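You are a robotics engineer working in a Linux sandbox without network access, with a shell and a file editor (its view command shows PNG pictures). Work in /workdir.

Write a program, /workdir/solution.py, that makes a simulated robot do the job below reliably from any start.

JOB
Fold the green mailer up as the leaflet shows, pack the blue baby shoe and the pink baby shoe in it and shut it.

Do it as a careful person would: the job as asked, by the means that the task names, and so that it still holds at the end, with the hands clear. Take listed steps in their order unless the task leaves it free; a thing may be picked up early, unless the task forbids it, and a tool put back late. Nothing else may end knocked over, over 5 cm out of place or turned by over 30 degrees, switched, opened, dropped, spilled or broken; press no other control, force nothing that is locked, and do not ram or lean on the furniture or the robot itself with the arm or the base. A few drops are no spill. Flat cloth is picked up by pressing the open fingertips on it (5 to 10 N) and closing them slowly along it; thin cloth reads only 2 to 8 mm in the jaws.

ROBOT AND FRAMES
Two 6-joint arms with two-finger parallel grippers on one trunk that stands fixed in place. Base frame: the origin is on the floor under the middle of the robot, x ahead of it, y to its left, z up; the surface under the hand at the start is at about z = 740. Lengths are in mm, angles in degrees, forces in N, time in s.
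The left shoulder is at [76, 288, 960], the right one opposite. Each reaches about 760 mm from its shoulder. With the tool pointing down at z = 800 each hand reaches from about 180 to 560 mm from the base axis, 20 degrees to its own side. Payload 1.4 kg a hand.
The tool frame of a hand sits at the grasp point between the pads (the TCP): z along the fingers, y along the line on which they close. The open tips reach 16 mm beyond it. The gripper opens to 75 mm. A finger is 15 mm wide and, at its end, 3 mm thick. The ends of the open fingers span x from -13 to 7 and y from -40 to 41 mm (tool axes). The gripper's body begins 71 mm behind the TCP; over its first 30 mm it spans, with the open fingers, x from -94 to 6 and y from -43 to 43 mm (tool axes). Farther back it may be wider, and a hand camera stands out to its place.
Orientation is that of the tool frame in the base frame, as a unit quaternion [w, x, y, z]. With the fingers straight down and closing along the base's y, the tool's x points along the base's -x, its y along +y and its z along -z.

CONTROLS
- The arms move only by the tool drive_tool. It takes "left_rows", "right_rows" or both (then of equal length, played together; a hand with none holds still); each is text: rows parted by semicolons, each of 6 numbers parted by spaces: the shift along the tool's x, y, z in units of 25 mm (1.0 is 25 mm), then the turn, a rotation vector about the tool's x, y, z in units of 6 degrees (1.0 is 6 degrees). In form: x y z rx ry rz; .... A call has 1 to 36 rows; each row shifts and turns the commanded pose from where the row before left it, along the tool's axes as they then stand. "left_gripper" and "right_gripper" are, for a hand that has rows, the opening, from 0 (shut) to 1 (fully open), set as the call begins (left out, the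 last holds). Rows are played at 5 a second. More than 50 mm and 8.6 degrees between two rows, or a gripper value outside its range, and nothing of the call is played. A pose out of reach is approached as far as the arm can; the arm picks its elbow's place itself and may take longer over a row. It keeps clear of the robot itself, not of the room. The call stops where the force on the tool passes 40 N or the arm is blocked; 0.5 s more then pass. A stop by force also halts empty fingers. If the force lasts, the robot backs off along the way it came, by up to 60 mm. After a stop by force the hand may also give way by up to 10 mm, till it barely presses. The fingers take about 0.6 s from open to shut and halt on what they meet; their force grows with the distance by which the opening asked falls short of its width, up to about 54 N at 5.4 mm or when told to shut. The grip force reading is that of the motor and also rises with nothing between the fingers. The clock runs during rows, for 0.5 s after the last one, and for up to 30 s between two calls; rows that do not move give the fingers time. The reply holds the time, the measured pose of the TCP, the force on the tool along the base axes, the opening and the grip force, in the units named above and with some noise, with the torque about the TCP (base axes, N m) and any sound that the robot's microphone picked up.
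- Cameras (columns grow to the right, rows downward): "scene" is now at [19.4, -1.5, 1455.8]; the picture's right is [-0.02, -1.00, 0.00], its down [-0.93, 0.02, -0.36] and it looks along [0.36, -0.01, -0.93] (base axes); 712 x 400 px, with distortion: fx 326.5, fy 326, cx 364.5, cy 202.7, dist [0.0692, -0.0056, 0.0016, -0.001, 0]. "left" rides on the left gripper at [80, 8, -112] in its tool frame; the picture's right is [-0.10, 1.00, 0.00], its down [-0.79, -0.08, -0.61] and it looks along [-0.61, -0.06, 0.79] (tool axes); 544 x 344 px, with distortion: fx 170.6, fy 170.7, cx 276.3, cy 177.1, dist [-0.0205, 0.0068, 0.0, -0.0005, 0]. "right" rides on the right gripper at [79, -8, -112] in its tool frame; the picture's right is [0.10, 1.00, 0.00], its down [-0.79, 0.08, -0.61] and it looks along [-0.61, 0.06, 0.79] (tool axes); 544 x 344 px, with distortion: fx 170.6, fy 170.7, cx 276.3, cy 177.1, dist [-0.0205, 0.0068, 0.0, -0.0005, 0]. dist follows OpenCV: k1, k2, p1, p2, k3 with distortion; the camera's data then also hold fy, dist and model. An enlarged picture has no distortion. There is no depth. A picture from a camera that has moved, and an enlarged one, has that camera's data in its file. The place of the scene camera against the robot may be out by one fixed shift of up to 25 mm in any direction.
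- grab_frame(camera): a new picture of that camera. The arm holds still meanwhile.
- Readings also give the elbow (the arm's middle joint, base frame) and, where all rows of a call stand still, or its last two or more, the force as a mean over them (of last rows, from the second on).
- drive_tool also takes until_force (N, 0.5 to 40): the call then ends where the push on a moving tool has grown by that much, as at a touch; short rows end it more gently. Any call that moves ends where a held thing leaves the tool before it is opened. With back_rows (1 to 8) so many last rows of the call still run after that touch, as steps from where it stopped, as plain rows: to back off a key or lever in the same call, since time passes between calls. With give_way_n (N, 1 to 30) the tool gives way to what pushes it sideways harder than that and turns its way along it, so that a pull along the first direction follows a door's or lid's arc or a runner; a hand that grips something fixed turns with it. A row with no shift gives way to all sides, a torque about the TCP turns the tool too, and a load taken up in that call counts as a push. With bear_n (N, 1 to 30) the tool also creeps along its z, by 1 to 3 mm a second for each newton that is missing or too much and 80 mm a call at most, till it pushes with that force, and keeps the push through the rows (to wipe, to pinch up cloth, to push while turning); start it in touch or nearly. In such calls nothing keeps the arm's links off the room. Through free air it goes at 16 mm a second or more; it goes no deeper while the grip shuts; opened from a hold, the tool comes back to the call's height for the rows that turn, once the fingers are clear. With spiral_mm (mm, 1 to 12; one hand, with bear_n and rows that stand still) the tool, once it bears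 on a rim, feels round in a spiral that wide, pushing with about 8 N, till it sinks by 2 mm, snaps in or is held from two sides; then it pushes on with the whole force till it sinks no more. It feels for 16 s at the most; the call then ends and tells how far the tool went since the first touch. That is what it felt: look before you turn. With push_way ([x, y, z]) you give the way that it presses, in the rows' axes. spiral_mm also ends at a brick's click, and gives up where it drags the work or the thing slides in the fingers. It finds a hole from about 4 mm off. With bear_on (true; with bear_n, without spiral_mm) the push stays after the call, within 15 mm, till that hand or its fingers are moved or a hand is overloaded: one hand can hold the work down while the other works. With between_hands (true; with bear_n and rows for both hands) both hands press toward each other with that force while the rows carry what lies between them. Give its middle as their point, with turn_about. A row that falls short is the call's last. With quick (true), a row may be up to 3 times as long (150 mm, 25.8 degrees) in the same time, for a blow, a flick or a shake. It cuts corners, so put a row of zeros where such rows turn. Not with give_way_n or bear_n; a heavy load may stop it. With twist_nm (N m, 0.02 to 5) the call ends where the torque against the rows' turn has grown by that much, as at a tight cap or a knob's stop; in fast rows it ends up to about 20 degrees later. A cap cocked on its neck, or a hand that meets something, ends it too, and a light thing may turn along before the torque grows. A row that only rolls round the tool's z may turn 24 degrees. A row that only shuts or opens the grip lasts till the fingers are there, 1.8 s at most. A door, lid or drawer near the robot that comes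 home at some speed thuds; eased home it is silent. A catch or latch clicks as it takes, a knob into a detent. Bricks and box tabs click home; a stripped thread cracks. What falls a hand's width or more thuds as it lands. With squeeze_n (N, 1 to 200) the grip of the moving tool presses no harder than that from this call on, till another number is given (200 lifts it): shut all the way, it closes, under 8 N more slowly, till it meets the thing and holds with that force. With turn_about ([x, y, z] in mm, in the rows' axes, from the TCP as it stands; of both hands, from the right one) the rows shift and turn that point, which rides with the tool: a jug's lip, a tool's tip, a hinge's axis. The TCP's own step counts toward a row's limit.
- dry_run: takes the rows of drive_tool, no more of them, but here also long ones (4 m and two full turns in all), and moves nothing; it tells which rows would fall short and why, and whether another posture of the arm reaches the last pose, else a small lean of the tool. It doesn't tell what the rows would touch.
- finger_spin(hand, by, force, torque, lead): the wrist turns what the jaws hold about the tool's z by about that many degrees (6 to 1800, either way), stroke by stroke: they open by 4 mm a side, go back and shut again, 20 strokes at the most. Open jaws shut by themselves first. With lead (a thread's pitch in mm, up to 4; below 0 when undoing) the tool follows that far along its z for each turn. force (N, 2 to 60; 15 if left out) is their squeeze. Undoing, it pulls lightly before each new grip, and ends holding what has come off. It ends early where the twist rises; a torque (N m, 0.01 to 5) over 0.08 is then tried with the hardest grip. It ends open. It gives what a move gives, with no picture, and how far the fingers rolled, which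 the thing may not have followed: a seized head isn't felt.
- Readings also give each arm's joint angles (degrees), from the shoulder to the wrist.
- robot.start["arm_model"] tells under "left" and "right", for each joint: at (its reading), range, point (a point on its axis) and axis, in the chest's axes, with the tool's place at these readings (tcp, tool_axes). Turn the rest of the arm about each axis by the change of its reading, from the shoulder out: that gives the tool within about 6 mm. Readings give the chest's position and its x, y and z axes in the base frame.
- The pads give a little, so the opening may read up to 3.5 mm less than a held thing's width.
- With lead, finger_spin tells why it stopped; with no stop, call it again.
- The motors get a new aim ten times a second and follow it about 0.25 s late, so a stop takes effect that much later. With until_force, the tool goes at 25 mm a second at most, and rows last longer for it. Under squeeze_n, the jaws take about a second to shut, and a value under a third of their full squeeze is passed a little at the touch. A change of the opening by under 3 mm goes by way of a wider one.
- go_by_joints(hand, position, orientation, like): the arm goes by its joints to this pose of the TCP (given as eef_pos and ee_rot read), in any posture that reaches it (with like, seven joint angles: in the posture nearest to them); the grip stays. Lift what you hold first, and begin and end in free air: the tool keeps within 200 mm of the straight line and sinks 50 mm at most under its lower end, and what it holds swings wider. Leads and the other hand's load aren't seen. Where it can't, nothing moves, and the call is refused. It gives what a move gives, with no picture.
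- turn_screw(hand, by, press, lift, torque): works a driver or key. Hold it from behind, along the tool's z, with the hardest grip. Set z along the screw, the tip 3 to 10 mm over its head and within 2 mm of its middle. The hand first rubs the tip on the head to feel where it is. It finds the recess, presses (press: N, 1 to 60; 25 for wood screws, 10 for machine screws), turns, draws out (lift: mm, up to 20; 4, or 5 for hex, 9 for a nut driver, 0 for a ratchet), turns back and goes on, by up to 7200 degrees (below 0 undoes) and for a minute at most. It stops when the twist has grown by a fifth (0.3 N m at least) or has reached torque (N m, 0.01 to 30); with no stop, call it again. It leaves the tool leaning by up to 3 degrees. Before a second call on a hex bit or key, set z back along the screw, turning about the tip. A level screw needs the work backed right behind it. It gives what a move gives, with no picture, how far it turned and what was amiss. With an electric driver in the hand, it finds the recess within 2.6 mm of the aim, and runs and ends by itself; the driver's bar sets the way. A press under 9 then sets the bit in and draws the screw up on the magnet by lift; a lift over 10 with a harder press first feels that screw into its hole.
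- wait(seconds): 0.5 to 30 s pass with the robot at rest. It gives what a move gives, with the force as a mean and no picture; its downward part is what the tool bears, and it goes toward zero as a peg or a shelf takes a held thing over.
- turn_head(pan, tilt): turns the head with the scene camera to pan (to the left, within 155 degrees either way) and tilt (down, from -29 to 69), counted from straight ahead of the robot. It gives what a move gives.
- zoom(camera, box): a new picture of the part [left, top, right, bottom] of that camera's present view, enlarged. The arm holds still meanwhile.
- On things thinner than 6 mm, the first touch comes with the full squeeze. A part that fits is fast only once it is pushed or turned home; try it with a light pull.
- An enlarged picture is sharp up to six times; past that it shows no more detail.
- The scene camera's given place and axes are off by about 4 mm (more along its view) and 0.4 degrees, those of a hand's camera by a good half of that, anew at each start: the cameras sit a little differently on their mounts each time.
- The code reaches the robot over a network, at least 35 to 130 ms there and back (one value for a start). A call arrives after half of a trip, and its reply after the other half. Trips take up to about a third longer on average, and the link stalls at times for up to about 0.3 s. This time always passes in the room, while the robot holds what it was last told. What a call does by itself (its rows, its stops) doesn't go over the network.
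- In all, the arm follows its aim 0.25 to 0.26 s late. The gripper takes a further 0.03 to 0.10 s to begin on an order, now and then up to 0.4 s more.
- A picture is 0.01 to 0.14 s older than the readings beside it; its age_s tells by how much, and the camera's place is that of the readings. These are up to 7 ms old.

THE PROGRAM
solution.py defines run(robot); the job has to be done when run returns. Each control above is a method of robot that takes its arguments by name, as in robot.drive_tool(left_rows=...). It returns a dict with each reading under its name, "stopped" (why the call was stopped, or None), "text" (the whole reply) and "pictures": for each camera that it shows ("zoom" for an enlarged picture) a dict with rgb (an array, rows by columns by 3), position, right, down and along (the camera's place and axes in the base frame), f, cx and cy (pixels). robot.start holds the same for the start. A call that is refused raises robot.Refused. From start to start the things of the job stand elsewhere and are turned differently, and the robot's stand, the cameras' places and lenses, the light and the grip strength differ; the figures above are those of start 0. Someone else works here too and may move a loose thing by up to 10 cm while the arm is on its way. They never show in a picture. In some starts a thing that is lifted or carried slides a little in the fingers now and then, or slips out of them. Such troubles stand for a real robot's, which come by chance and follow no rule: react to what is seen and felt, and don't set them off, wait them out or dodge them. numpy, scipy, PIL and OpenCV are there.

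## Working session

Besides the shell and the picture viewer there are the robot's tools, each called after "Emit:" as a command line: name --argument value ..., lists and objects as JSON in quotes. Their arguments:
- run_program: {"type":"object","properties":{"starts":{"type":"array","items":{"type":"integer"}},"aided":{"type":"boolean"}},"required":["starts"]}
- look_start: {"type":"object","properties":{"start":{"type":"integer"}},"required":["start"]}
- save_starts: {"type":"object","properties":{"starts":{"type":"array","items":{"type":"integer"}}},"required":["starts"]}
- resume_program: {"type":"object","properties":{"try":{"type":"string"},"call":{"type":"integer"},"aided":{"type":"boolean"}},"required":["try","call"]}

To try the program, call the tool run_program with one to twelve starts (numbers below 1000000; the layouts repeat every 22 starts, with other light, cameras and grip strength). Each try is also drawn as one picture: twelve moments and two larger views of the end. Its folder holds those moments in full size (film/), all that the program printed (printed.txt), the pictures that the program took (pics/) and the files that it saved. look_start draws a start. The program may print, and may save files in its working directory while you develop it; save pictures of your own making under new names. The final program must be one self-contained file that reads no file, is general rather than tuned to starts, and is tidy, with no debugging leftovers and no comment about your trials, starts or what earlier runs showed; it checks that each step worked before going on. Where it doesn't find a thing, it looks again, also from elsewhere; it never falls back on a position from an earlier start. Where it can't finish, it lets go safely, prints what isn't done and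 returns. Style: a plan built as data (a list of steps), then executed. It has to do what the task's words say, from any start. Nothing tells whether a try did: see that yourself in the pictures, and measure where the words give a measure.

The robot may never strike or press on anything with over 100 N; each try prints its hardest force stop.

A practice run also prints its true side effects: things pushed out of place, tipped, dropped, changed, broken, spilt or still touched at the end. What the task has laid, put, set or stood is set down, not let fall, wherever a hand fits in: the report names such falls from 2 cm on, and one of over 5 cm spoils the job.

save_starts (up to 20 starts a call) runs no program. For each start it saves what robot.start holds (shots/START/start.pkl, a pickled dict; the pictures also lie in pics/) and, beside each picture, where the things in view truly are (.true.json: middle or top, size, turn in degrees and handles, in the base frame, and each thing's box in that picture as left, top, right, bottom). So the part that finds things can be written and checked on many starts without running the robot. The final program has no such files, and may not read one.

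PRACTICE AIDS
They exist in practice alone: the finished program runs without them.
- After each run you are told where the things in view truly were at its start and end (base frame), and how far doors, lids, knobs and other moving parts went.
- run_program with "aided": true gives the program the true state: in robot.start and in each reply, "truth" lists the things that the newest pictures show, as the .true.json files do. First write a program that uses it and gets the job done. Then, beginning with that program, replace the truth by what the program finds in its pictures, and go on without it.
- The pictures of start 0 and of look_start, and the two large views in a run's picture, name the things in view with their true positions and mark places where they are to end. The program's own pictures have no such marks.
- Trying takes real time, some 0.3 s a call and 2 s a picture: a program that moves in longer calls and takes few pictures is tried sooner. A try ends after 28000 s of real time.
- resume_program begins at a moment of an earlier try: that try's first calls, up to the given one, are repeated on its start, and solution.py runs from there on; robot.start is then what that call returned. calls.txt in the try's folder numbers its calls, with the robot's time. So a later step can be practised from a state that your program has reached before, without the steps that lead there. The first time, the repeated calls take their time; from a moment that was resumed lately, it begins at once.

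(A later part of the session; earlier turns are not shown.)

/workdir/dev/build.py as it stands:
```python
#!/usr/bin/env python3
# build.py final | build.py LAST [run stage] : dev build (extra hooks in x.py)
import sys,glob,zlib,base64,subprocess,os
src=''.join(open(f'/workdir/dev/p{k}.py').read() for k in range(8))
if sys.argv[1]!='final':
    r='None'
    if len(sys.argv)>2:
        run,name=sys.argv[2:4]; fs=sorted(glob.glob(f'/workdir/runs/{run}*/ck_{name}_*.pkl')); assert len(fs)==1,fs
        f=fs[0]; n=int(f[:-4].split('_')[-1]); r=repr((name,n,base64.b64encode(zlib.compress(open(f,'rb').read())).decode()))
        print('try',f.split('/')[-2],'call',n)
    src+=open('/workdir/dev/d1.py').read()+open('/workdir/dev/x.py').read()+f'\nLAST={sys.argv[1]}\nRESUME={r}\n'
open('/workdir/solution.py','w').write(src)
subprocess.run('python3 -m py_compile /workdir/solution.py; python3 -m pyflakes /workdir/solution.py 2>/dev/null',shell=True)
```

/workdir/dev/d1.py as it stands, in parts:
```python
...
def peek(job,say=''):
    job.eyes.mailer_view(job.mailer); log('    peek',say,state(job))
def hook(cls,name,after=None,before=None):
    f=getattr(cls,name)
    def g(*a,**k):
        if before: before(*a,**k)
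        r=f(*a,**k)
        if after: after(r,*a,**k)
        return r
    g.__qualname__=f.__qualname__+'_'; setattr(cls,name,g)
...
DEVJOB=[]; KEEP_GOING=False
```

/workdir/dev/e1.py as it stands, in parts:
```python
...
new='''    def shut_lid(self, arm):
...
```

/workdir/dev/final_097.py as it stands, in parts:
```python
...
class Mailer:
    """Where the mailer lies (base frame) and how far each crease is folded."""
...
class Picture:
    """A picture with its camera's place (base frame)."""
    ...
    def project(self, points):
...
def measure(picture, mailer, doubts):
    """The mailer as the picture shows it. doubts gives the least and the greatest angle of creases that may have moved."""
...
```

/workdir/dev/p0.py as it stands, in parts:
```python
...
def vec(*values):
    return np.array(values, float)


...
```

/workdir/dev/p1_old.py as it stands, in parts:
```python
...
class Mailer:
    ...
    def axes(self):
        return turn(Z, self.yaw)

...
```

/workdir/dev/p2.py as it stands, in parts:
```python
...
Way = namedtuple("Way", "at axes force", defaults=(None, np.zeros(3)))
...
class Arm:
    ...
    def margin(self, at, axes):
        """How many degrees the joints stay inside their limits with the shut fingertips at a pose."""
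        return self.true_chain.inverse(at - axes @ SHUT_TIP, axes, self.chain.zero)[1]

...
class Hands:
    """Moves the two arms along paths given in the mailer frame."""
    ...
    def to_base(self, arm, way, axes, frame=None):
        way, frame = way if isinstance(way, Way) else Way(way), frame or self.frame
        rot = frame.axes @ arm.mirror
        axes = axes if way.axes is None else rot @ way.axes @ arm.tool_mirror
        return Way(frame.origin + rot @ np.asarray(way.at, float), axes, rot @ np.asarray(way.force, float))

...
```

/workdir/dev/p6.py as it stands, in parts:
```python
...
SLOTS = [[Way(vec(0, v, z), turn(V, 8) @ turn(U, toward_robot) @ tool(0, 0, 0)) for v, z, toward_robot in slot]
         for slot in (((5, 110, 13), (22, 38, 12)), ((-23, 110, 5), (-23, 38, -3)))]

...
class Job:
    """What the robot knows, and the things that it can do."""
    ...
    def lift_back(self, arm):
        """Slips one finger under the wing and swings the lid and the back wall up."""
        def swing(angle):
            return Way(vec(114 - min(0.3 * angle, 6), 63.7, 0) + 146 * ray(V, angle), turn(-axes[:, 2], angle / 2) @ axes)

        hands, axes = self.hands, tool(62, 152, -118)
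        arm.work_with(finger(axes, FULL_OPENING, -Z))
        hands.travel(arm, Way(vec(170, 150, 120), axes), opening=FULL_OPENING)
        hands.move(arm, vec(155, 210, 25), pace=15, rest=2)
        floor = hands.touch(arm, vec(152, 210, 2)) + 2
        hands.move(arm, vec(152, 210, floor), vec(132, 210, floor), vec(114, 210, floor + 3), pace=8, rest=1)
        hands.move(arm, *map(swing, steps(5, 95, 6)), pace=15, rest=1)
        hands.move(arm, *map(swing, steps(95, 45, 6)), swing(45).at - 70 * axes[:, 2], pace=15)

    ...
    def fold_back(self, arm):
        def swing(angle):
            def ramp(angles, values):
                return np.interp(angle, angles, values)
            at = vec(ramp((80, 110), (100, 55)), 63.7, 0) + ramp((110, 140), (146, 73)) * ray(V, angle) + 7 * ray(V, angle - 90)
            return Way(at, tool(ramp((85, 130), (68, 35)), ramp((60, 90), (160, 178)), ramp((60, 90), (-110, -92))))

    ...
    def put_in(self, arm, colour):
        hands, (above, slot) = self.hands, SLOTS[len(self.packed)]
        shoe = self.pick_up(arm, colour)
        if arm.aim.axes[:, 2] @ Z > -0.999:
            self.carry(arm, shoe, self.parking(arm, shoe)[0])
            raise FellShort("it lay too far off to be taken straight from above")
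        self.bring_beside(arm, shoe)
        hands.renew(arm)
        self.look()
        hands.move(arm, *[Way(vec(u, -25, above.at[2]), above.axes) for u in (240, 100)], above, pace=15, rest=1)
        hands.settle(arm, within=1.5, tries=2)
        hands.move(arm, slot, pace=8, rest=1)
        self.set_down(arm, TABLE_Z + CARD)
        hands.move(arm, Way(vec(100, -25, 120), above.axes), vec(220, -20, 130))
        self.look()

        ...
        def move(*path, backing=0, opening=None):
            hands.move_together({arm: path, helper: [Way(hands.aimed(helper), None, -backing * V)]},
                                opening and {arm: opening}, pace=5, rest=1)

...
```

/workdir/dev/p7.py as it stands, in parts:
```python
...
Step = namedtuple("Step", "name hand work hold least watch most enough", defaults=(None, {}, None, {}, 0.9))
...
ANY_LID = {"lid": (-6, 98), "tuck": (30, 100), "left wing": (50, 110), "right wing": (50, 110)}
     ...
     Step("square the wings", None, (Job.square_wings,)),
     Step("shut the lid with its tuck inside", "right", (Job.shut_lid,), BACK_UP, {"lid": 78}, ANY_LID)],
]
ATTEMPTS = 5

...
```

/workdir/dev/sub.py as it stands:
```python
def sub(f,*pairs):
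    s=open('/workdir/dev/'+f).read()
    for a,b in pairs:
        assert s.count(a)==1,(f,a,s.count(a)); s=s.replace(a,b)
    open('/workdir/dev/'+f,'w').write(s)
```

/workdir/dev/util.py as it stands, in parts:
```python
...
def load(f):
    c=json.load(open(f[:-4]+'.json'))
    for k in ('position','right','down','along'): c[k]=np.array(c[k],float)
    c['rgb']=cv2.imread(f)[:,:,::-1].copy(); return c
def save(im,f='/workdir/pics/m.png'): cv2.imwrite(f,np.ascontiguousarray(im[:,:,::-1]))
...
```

View /workdir/pics/m.png

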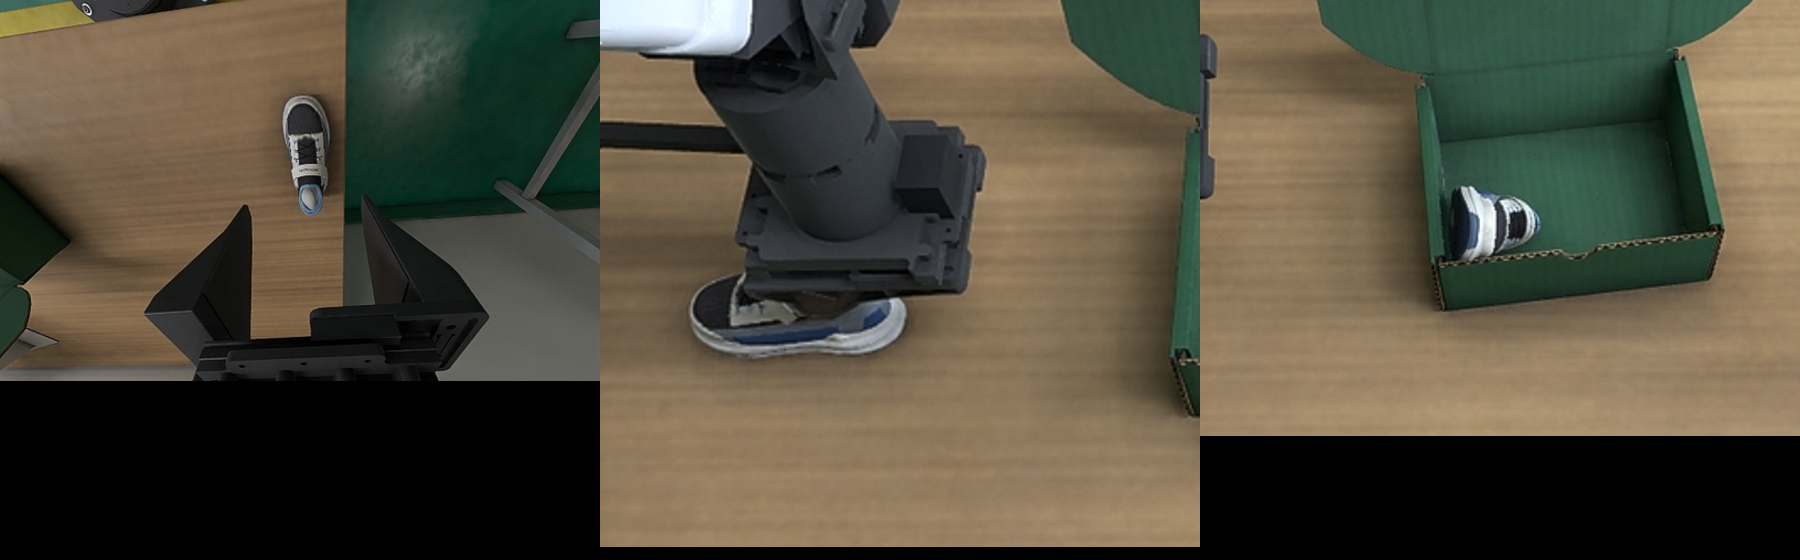

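```bash
cd /workdir/dev; sed -n '1,/^class Hands/p' p2.py; sed -n '/^def arm_errors/,/^class /p' p5.py; sed -n 219,242p p6.py; grep -n "^HOME" p*.py
```

```text
# ---------------------------------------------------------------- arms

JOINTS = [0, 1, 3, 4, 5, 6]
JOINT_STIFFNESS = vec(200, 200, 200, 28, 13, 8)  # N m per radian

FULL_OPENING = 75.0
SHUT_TIP = vec(-1, 0, 16)

# A point of a path: where the working point of the hand is, the tool's axes and the force that it bears with.
Way = namedtuple("Way", "at axes force", defaults=(None, np.zeros(3)))


class Chain:
    """The kinematics of one arm, in the base frame."""

    def __init__(self, model, chest):
        self.zero = np.array(model["at"], float)[JOINTS]
        self.limits = np.array(model["range"], float)[JOINTS]
        self.points = np.array(model["point"], float)[JOINTS] + chest
        self.axes = np.array(model["axis"], float)[JOINTS]
        self.axes /= np.linalg.norm(self.axes, axis=1)[:, None]
        self.tcp = np.array(model["tcp"], float) + chest
        self.tool = Rotation.from_matrix(np.array(model["tool_axes"], float).T).as_matrix()

    def amended(self, errors):
        """The chain with these errors: six joint offsets, the foot's shift and tilt, and the two long links' lengths."""
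        chain, tilt = copy(self), rotmat(np.radians([*errors[9:11], 0]))
        points = np.vstack([self.points, self.tcp])
        for joint, more in zip((2, 3), errors[11:13]):
            points[joint:] += more * unit(self.points[joint] - self.points[joint - 1])
        points = (points - points[0]) @ tilt.T + points[0] + errors[6:9]
        chain.zero, chain.points, chain.tcp = self.zero - errors[:6], points[:6], points[6]
        chain.axes, chain.tool = self.axes @ tilt.T, tilt @ self.tool
        return chain

    def forward(self, q):
        rot, shift, points, axes = np.eye(3), np.zeros(3), [], []
        for angle, axis, point in zip(q - self.zero, self.axes, self.points):
            points.append(rot @ point + shift)
            axes.append(rot @ axis)
            step = turn(axis, angle)
            shift = shift + rot @ (point - step @ point)
            rot = rot @ step
        return rot @ self.tcp + shift, rot @ self.tool, np.array(points), np.array(axes)

    def inverse(self, at, axes, q):
        """The joint angles of a pose, and how many degrees they stay inside their limits."""
        for _ in range(40):
            tcp, rot, points, joint_axes = self.forward(q)
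            miss = np.r_[at - tcp, 150 * rotvec(axes @ rot.T)]
            if np.abs(miss).max() < 0.05:
                break
            jac = np.r_[np.cross(joint_axes, tcp - points).T, 150 * joint_axes.T]
            change = np.degrees(np.linalg.solve(jac.T @ jac + 25 * np.eye(6), jac.T @ miss))
            q = q + change * min(1, 20 / np.abs(change).max())
            q[2] = max(q[2], -10)
        if np.abs(miss).max() > 1:
            return q, -99.0
        return q, min((q - self.limits[:, 0]).min(), (self.limits[:, 1] - q).min())


class Arm:
    """One arm. Its paths are given in its own view of the mailer frame, where u counts toward its own side."""
    load = None
    squeezing = False

    def __init__(self, start, name):
        self.name, self.side = name, 1 if name == "right" else -1
        self.mirror = np.diag([self.side, 1, 1.0])
        self.tool_mirror = np.diag([1, self.side, 1.0])
        self.chain = self.true_chain = Chain(start["arm_model"][name], vec(*start["chest position"]))
        self.errors = np.zeros(19)  # those of the chain, then the shift and turn of the camera on its mount
        self.tip = SHUT_TIP
        self.read(start)
        self.start_over()

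    def read(self, reply):
        w, x, y, z = reply[self.name + "_ee_rot"]
        self.reading = vec(*reply[self.name + "_eef_pos"]), Rotation.from_quat([x, y, z, w]).as_matrix()
        self.angles = self.chain.inverse(*self.reading, vec(*reply[self.name + "_joint angles"])[JOINTS])[0]
        self.force = vec(*reply[self.name + "_wrist_force"])
        self.opening = float(reply[self.name + "_gripper_width"])

    def start_over(self):
        """Takes the measured pose for the commanded one."""
        self.told, self.told_angles, self.bias = self.reading, self.angles, np.zeros(3)
        self.aim = Way(*self.actual())

    def actual(self):
        tcp, axes = self.true_chain.forward(self.angles)[:2]
        return tcp + axes @ self.tip, axes

    def allow_for(self, errors):
        self.errors, self.true_chain = errors, self.chain.amended(errors)
        tcp, axes = self.true_chain.forward(self.told_angles)[:2]
        self.aim = Way(tcp + axes @ self.tip, axes)

    def offset(self, at):
        """How far from a point the hand is found when its readings put it there."""
        return self.true_chain.forward(self.chain.inverse(at, tool(0, 0, 180), self.chain.zero)[0])[0] - at

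    def margin(self, at, axes):
        """How many degrees the joints stay inside their limits with the shut fingertips at a pose."""
        return self.true_chain.inverse(at - axes @ SHUT_TIP, axes, self.chain.zero)[1]

    def lag(self):
        return self.aim.at - self.actual()[0]

    def make_up_lag(self, share):
        self.bias = np.clip(self.bias + share * self.lag(), -15, 15)

    def work_with(self, tip):
        """Makes another point of the hand the one that paths move."""
        tip = self.tool_mirror @ tip
        self.aim = self.aim._replace(at=self.aim.at + self.aim.axes @ (tip - self.tip))
        self.tip = tip

    def posture(self, at, axes):
        """The joint angles for a pose. Where the arm would be at full stretch, the tool leans to spare it that."""
        pivot = unit(np.cross(axes[:, 2], at - self.true_chain.points[1]))
        for lean in range(0, 25, 2):
            leaned = turn(pivot, lean) @ axes
            q, margin = self.true_chain.inverse(at - leaned @ self.tip, leaned, self.told_angles)
            if margin >= 0 and q[2] > 18:
                return q
        raise Failed(f"the {self.name} hand cannot reach {np.round(at)}")

    def row_to(self, way):
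        """The row that takes the hand to a way point (base frame), allowing for the arm's errors and its give."""
        at = way.at + self.bias
        q = self.posture(at, way.axes)
        _, _, points, axes = self.true_chain.forward(q)
        torques = np.cross(axes, at - points) @ way.force / 1000
        goal, goal_axes = self.chain.forward(q + np.degrees(torques / JOINT_STIFFNESS))[:2]
        at, axes = self.told
        self.told, self.told_angles = (goal, goal_axes), q
        return np.r_[axes.T @ (goal - at) / 25, np.degrees(rotvec(axes.T @ goal_axes)) / 6]


def tip_corner(arm):
    """How far the fingertip's lowest corner lies under its middle."""
    return np.abs(arm.aim.axes[2]) @ [6, 3, 0]


class Hands:
def arm_errors(arm, sightings, blank):
    """The errors of an arm that best explain how its camera saw the blank, and each sighting's misfit in mm."""
    def misses(scaled):
        return [from_hand(arm, picture, angles, scaled * ARM_DOUBTS).misses(blank, edges)
                for picture, angles, edges in sightings]

    scaled = least_squares(lambda scaled: np.r_[np.concatenate(misses(scaled)) / 4, scaled], 0 * ARM_DOUBTS, ftol=1e-3).x
    return scaled * ARM_DOUBTS, [np.sqrt(np.mean(found ** 2)) for found in misses(scaled)]


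class Eyes:
    def survey(self, _):
        self.robot.turn_head(pan=0, tilt=60)
        self.park()
        self.mailer = self.eyes.find_blank()

    def calibrate(self, arm):
        """Learns where the hand truly is from how its camera sees the blank."""
        blank, self.hands.frame = self.mailer, Mailer(*HOME, -90)
        sightings, errors = [], arm.errors
        for view in BLANK_VIEWS:
            self.hands.travel(arm, view, opening=FULL_OPENING, pace=40, rest=2)
            shot = self.eyes.hand_shot(arm)
            edges = blank_edges(from_hand(arm, shot, arm.angles, errors), blank)
            if len(edges.at) > 100:
                more = sightings + [Sighting(shot, arm.angles, edges)]
                better, misfits = arm_errors(arm, more, blank)
                if max(misfits) < 3.5:
                    sightings, errors = more, better
        self.park(arm)
        self.mailer = self.eyes.find_blank()
        if len(sightings) < 5 or np.linalg.norm(self.mailer.origin - blank.origin) > 4:
            raise Failed(f"the {arm.name} camera's pictures of the blank do not agree")
        arm.allow_for(errors)

p5.py:99:HOME = vec(398, 10)  # where both arms reach the mailer best
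```

```bash
cd /workdir/dev; sed -n '/^class Picture/,/^class /p' p3.py | head -50; cat ../runs/097_start135/pics/341_zoom.json | tr -d ' \n' | cut -c1-500; python3 -c "
from PIL import Image
i=Image.open('../runs/097_start135/film/09_499s.png'); j=Image.open('../runs/097_start142/film/10_521s.png'); print(i.size)
W=Image.new('RGB',(1600,560)); w,h=i.size
for k,x in enumerate((i,j)): W.paste(x.crop((int(.3*w),int(.28*h),int(.6*w),int(.28*h+.21*w))).resize((800,560),Image.BICUBIC),(800*k,0))
W.save('../pics/m.png')"; awk '$2>510 && $2<530' ../runs/097_start142/calls.txt | tr '\n' ';'
```

```text
class Picture:
    """A picture with its camera's place (base frame)."""

    def __init__(self, shot, wood=None):
        self.rgb = shot["rgb"].astype(np.float32)
        self.eye = vec(*shot["position"])
        self.axes = Rotation.from_matrix(np.array([shot["right"], shot["down"], shot["along"]], float).T).as_matrix()
        self.focal = vec(shot["f"], shot.get("fy") or shot["f"])
        self.centre = vec(shot["cx"], shot["cy"])
        self.dist = np.zeros(5) if shot.get("dist") is None else vec(*shot["dist"])
        self.size = vec(*self.rgb.shape[1::-1])
        self.logs = np.log(cv2.GaussianBlur(self.rgb, (0, 0), 0.8) + 4)
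        tint = self.logs[..., [1]] - self.logs[..., [0, 2]]
        woody = (tint[..., 0] < -0.08) & (tint[..., 1] > 0.15) & (tint[..., 1] < 0.6)
        self.wood = np.median(tint[woody], 0) if woody.mean() > 0.05 else vec(-0.2, 0.32) if wood is None else wood
        self.tint = (tint - self.wood).astype(np.float32)
        self.card = is_card(self.tint[::2, ::2])
        self.green = cv2.GaussianBlur(self.rgb[..., 1] - float(np.exp(self.wood[0])) * self.rgb[..., 0], (0, 0), 0.6)

    def project(self, points):
        local = (points - self.eye) @ self.axes
        depth = np.maximum(local[..., 2], 1e-3)
        x, y = np.clip(local[..., 0] / depth, -2.5, 2.5), np.clip(local[..., 1] / depth, -2.5, 2.5)
        k1, k2, p1, p2, k3 = self.dist
        r2 = x * x + y * y
        k = 1 + r2 * (k1 + r2 * (k2 + r2 * k3))
        bent = [x * k + 2 * p1 * x * y + p2 * (r2 + 2 * x * x), y * k + p1 * (r2 + 2 * y * y) + 2 * p2 * x * y]
        return self.centre + self.focal * np.stack(bent, -1)

    def shows(self, pixels, margin=2):
        return ((pixels > margin) & (pixels < self.size - 1 - margin)).all(-1)

    def sample(self, image, pixels):
        flat = pixels.reshape(-1, 2)
        padded = np.pad(flat, ((0, -len(flat) % 1024), (0, 0))).reshape(-1, 1024, 2).astype(np.float32)
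        values = cv2.remap(image, padded, None, cv2.INTER_LINEAR, borderMode=cv2.BORDER_REPLICATE)
        return values.reshape(-1, *image.shape[2:])[:len(flat)].reshape(*pixels.shape[:-1], *image.shape[2:])

    def seen_from(self, eye, axes):
        moved = copy(self)
        moved.eye, moved.axes = eye, axes
        return moved

    def across(self, mailer, rim):
        """Where rim points show, the direction across the rim in the picture, and the pixels that a mm makes there."""
        at, ahead, beyond = (mailer.place(rim.panel, rim.at + step) for step in (0, rim.along, rim.out))
        pixels = self.project(at)
        normal = (self.project(ahead) - pixels)[:, ::-1] * [1, -1]
        normal /= np.linalg.norm(normal, axis=1)[:, None] + 1e-9
        normal *= np.where(((self.project(beyond) - pixels) * normal).sum(1) < 0, -1, 1)[:, None]
{"position":[33.2,-0.1,1466.7],"right":[-0.0023,-1.0,0.0001],"down":[-0.867,0.002,-0.4983],"along":[0.4983,-0.0012,-0.867],"f":594.8,"cx":366.6,"cy":217.2,"age_s":0.044}
(640, 400)
307 510.5 s drive_tool;308 511.9 s drive_tool;309 514.2 s drive_tool;310 521.3 s drive_tool;311 525.0 s drive_tool;312 527.2 s drive_tool;313 528.0 s go_by_joints;314 528.1 s zoom;
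```

View /workdir/pics/m.png

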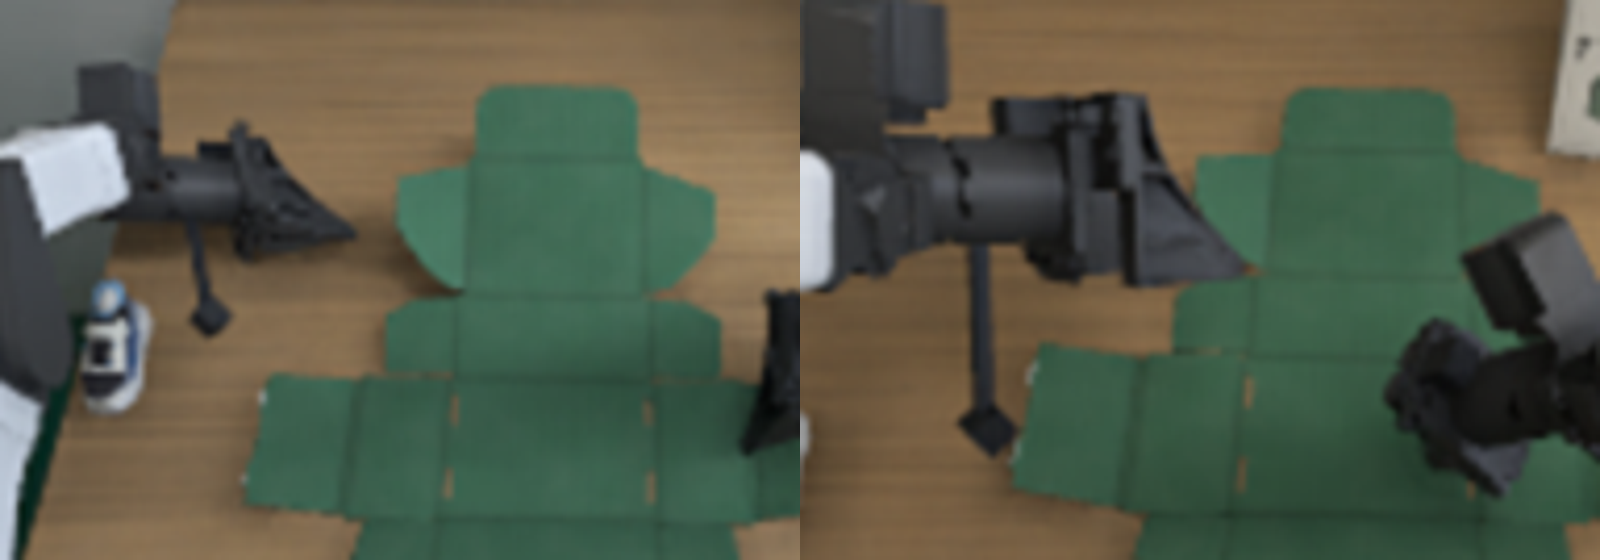

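```bash
cd /workdir/dev; cat > off.py <<'E'
import sys,json,glob,numpy as np
sys.path.insert(0,'/workdir/dev')
import final_097 as S
from PIL import Image
def zooms(run):
    d='/workdir/runs/'+run; z=[f for f in sorted(glob.glob(d+'/pics/*zoom.png'))]; zc=[int(l.split()[0]) for l in open(d+'/calls.txt') if l.split()[-1]=='zoom']
    return dict(zip(zc[::-1],z[::-1]))
def pic(f):
    sh=json.load(open(f[:-3]+'json')); sh['rgb']=np.array(Image.open(f).convert('RGB')); return S.Picture(sh)
if __name__=='__main__':
  W=Image.new('RGB',(1800,900))
  for r,(run,pose,calls) in enumerate((('097_start132',(403,18,-90),(221,240,292,306,319,361)),('097_start142',(406,16,-91),(189,207,258,273,288,328)),('097_start135',(396,17,-91),(199,217,269,282,299,335)))):
    M=zooms(run); m=S.Mailer(398,10,-90,{'left inner':14,'right inner':13})
    for k,c in enumerate(calls):
        p=pic(M[c]); m=S.measure(p,m,{'left wing':(0,50),'front':(0,40),'back':(0,40)}); m=S.measure(p,m,{'left wing':(0,50)})
        print(run,c,'%.0f %.0f %.1f'%(m.x,m.y,m.yaw),{k:round(m.folds[k]) for k in('left wing','back','lid')})
        x,y=p.project(m.origin+m.axes@[-110,190,10]).astype(int)
        W.paste(Image.open(M[c]).crop((x-75,y-85,x+75,y+65)).resize((300,300),Image.BICUBIC),(300*k,300*r))
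  W.save('/workdir/pics/m.png')
E
python3 off.py
```

```text
097_start132 221 384 1 -90.0 {'left wing': -1, 'back': -2, 'lid': 0}
097_start132 240 384 1 -90.0 {'left wing': 17, 'back': -2, 'lid': 0}
097_start132 292 385 3 -90.7 {'left wing': 17, 'back': -2, 'lid': 0}
097_start132 306 385 4 -90.6 {'left wing': 24, 'back': 0, 'lid': 0}
097_start132 319 385 4 -90.5 {'left wing': 24, 'back': -2, 'lid': 0}
097_start132 361 386 5 -90.3 {'left wing': 25, 'back': -1, 'lid': 0}
097_start142 189 403 0 -90.2 {'left wing': -1, 'back': -1, 'lid': 0}
097_start142 207 403 0 -90.2 {'left wing': 15, 'back': -1, 'lid': 0}
097_start142 258 404 4 -91.9 {'left wing': 15, 'back': -1, 'lid': 0}
097_start142 273 404 4 -91.8 {'left wing': 24, 'back': 3, 'lid': 0}
097_start142 288 404 5 -91.7 {'left wing': 24, 'back': 3, 'lid': 0}
097_start142 328 406 6 -91.5 {'left wing': 24, 'back': 2, 'lid': 0}
097_start135 199 385 7 -90.0 {'left wing': -1, 'back': 0, 'lid': 0}
097_start135 217 385 7 -90.0 {'left wing': 16, 'back': 0, 'lid': 0}
097_start135 269 385 10 -91.5 {'left wing': 16, 'back': 0, 'lid': 0}
097_start135 282 386 11 -91.0 {'left wing': 26, 'back': 28, 'lid': 0}
097_start135 299 385 12 -91.0 {'left wing': 25, 'back': 21, 'lid': 0}
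097_start135 335 384 13 -90.9 {'left wing': 25, 'back': 22, 'lid': 0}
```

View /workdir/pics/m.png

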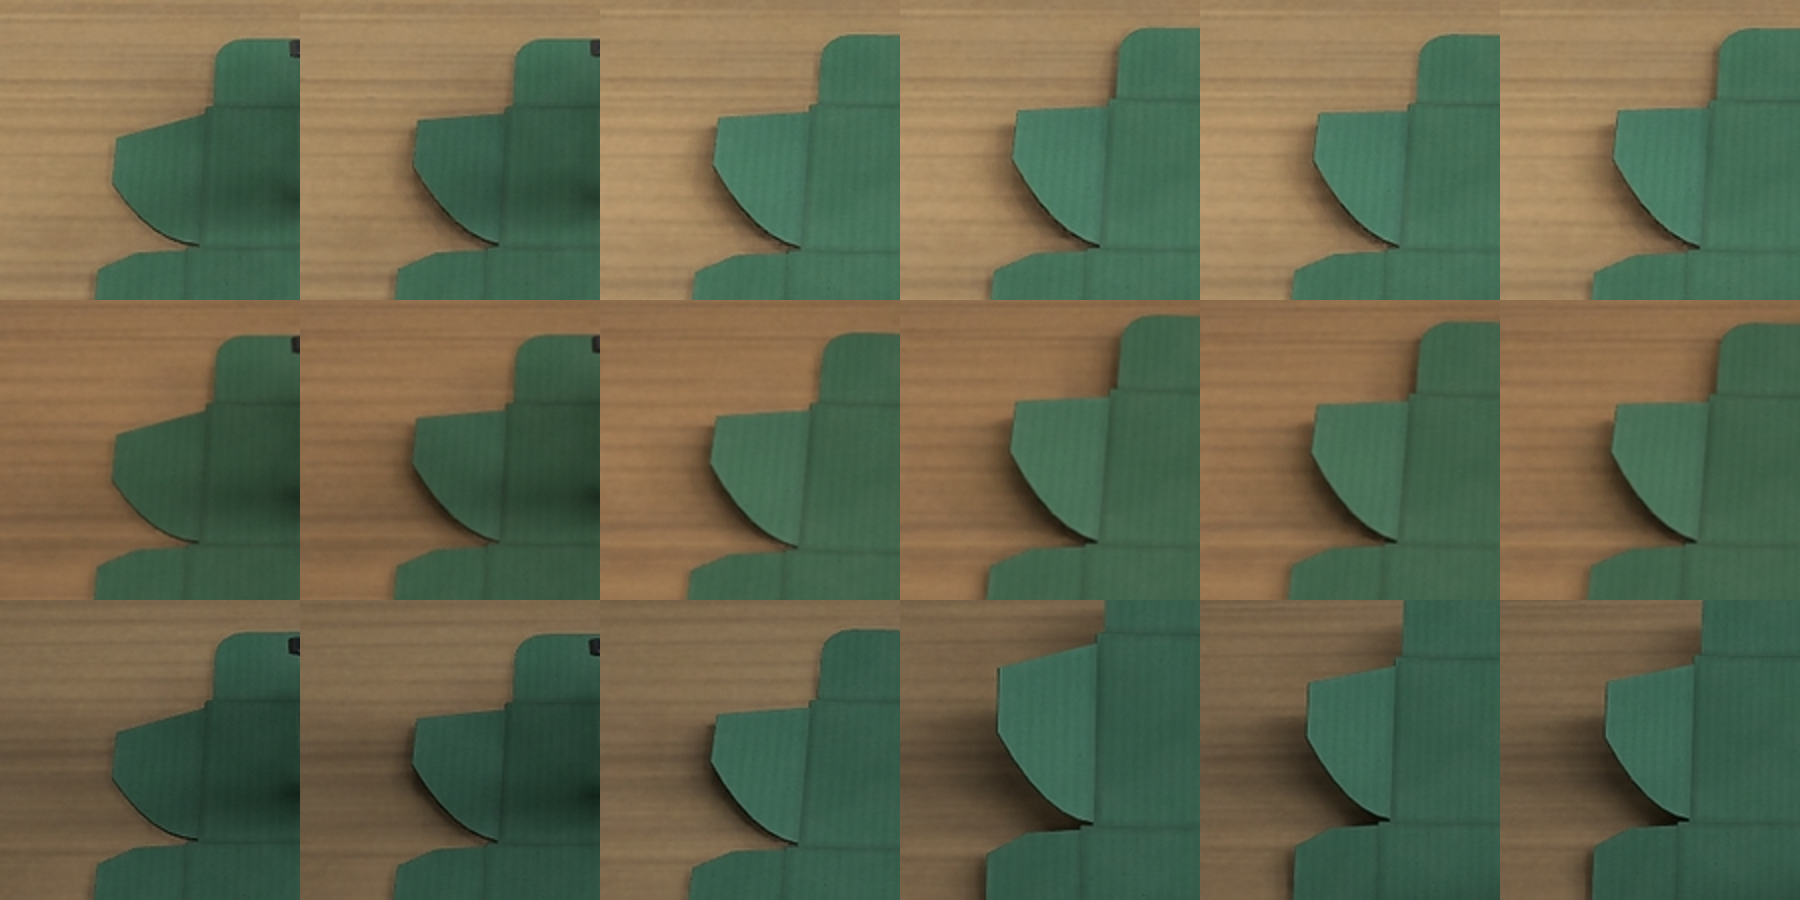

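```bash
cd /workdir/dev; grep -h "lid aside" ../runs/09[56]_*/log.txt | tr -d 'a-z\n'; echo; python3 - <<'E'
from sub import sub
sub('p6.py',
("Way(vec(114 - min(0.3 * angle, 6), 63.7, 0) + 146","Way(vec(91, 63.7, 0) + 146"),
('''"""Slips one finger under the wing and swings the lid and the back wall up."""''','''"""Slips one finger under the wing, close to its crease lest that give way, and swings the lid and back wall up."""'''),
("""        hands.move(arm, vec(152, 210, floor), vec(132, 210, floor), vec(114, 210, floor + 3), pace=8, rest=1)
""","""        hands.move(arm, *[vec(u, 210, floor + rise) for u, rise in ((152, 0), (132, 0), (114, 3), (93, 4))], pace=8, rest=1)
"""),
("ramp((80, 110), (100, 55))","ramp((88, 110), (88, 55))"),
("(((5, 110, 13), (22, 38, 12)), ((-23, 110, 5), (-23, 38, -3)))","(((2, 140, 13), (22, 38, 12)), ((-23, 140, 7), (-23, 38, -3)))"))
E
./build.py final; cd ..; python3 - <<'E'
import pickle,glob,numpy as np,solution as S
st=pickle.load(open(sorted(glob.glob('shots/*/start.pkl'))[0],'rb'))
class R: start=st
h=S.Hands(R)
for x,y in ((380,10),(398,10),(425,10),(398,95),(425,95),(398,-30)):
  h.frame=S.Mailer(x,y,-90); o=[]
  for a in h.both:
    for ab,sl in S.SLOTS:
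      for z in (110,140):
        o.append(round(min(a.margin(*h.to_base(a,S.Way(S.vec(u,v,z),ab.axes),None)[:2]) for u,v in((240,-25),(100,-25),(0,ab.at[1])))))
  print(x,y,o)
E
```

```text
    59    89    -15    -15    67    90    89    89    53    -15    52    89    89    89    89    88    55    -15    54    91    89    55    -15    54    90    90    89    89    89    90    88    90
380 10 [43, 39, 40, 34, 43, 37, 38, 32]
398 10 [43, 38, 39, 32, 41, 35, 36, 30]
425 10 [41, 35, 36, 30, 39, 33, 33, 27]
398 95 [26, 26, 26, 26, 27, 19, 22, 14]
425 95 [27, 27, 26, 26, 20, 7, 15, -99]
398 -30 [39, 33, 34, 28, 40, 40, 38, 34]
```

```bash
cd /workdir/dev; python3 - <<'E'
from sub import sub
sub('p6.py',
("(((2, 140, 13), (22, 38, 12)), ((-23, 140, 7), (-23, 38, -3)))","(((5, 120, 13), (22, 38, 12)), ((-23, 120, 6), (-23, 38, -3)))"),
("[Way(vec(u, -25, above.at[2]), above.axes) for u in (240, 100)]","[Way(vec(u, -25, 140), above.axes) for u in (240, 100, 35)]"))
sub('p7.py',
("""BACK_UP, {"lid": 78}, ANY_LID)],
""","""BACK_UP, {"lid": 78}, ANY_LID)],
    [Step("see that the lid lies flush", "right", (Job.withdraw,), None, {"lid": 85}, ANY_LID, enough=1)],
"""))
E
cat >> x.py <<'E'
def _lb(r,h,*a,**k):
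    fn=[f.name for f in traceback.extract_stack()]
    if 'lift_back' in fn and 'touch' not in fn and 'travel' not in fn: peek(DEVJOB[0],'lift')
hook(Hands,'move',_lb)
E
./build.py None
```

```text
(no output)
```

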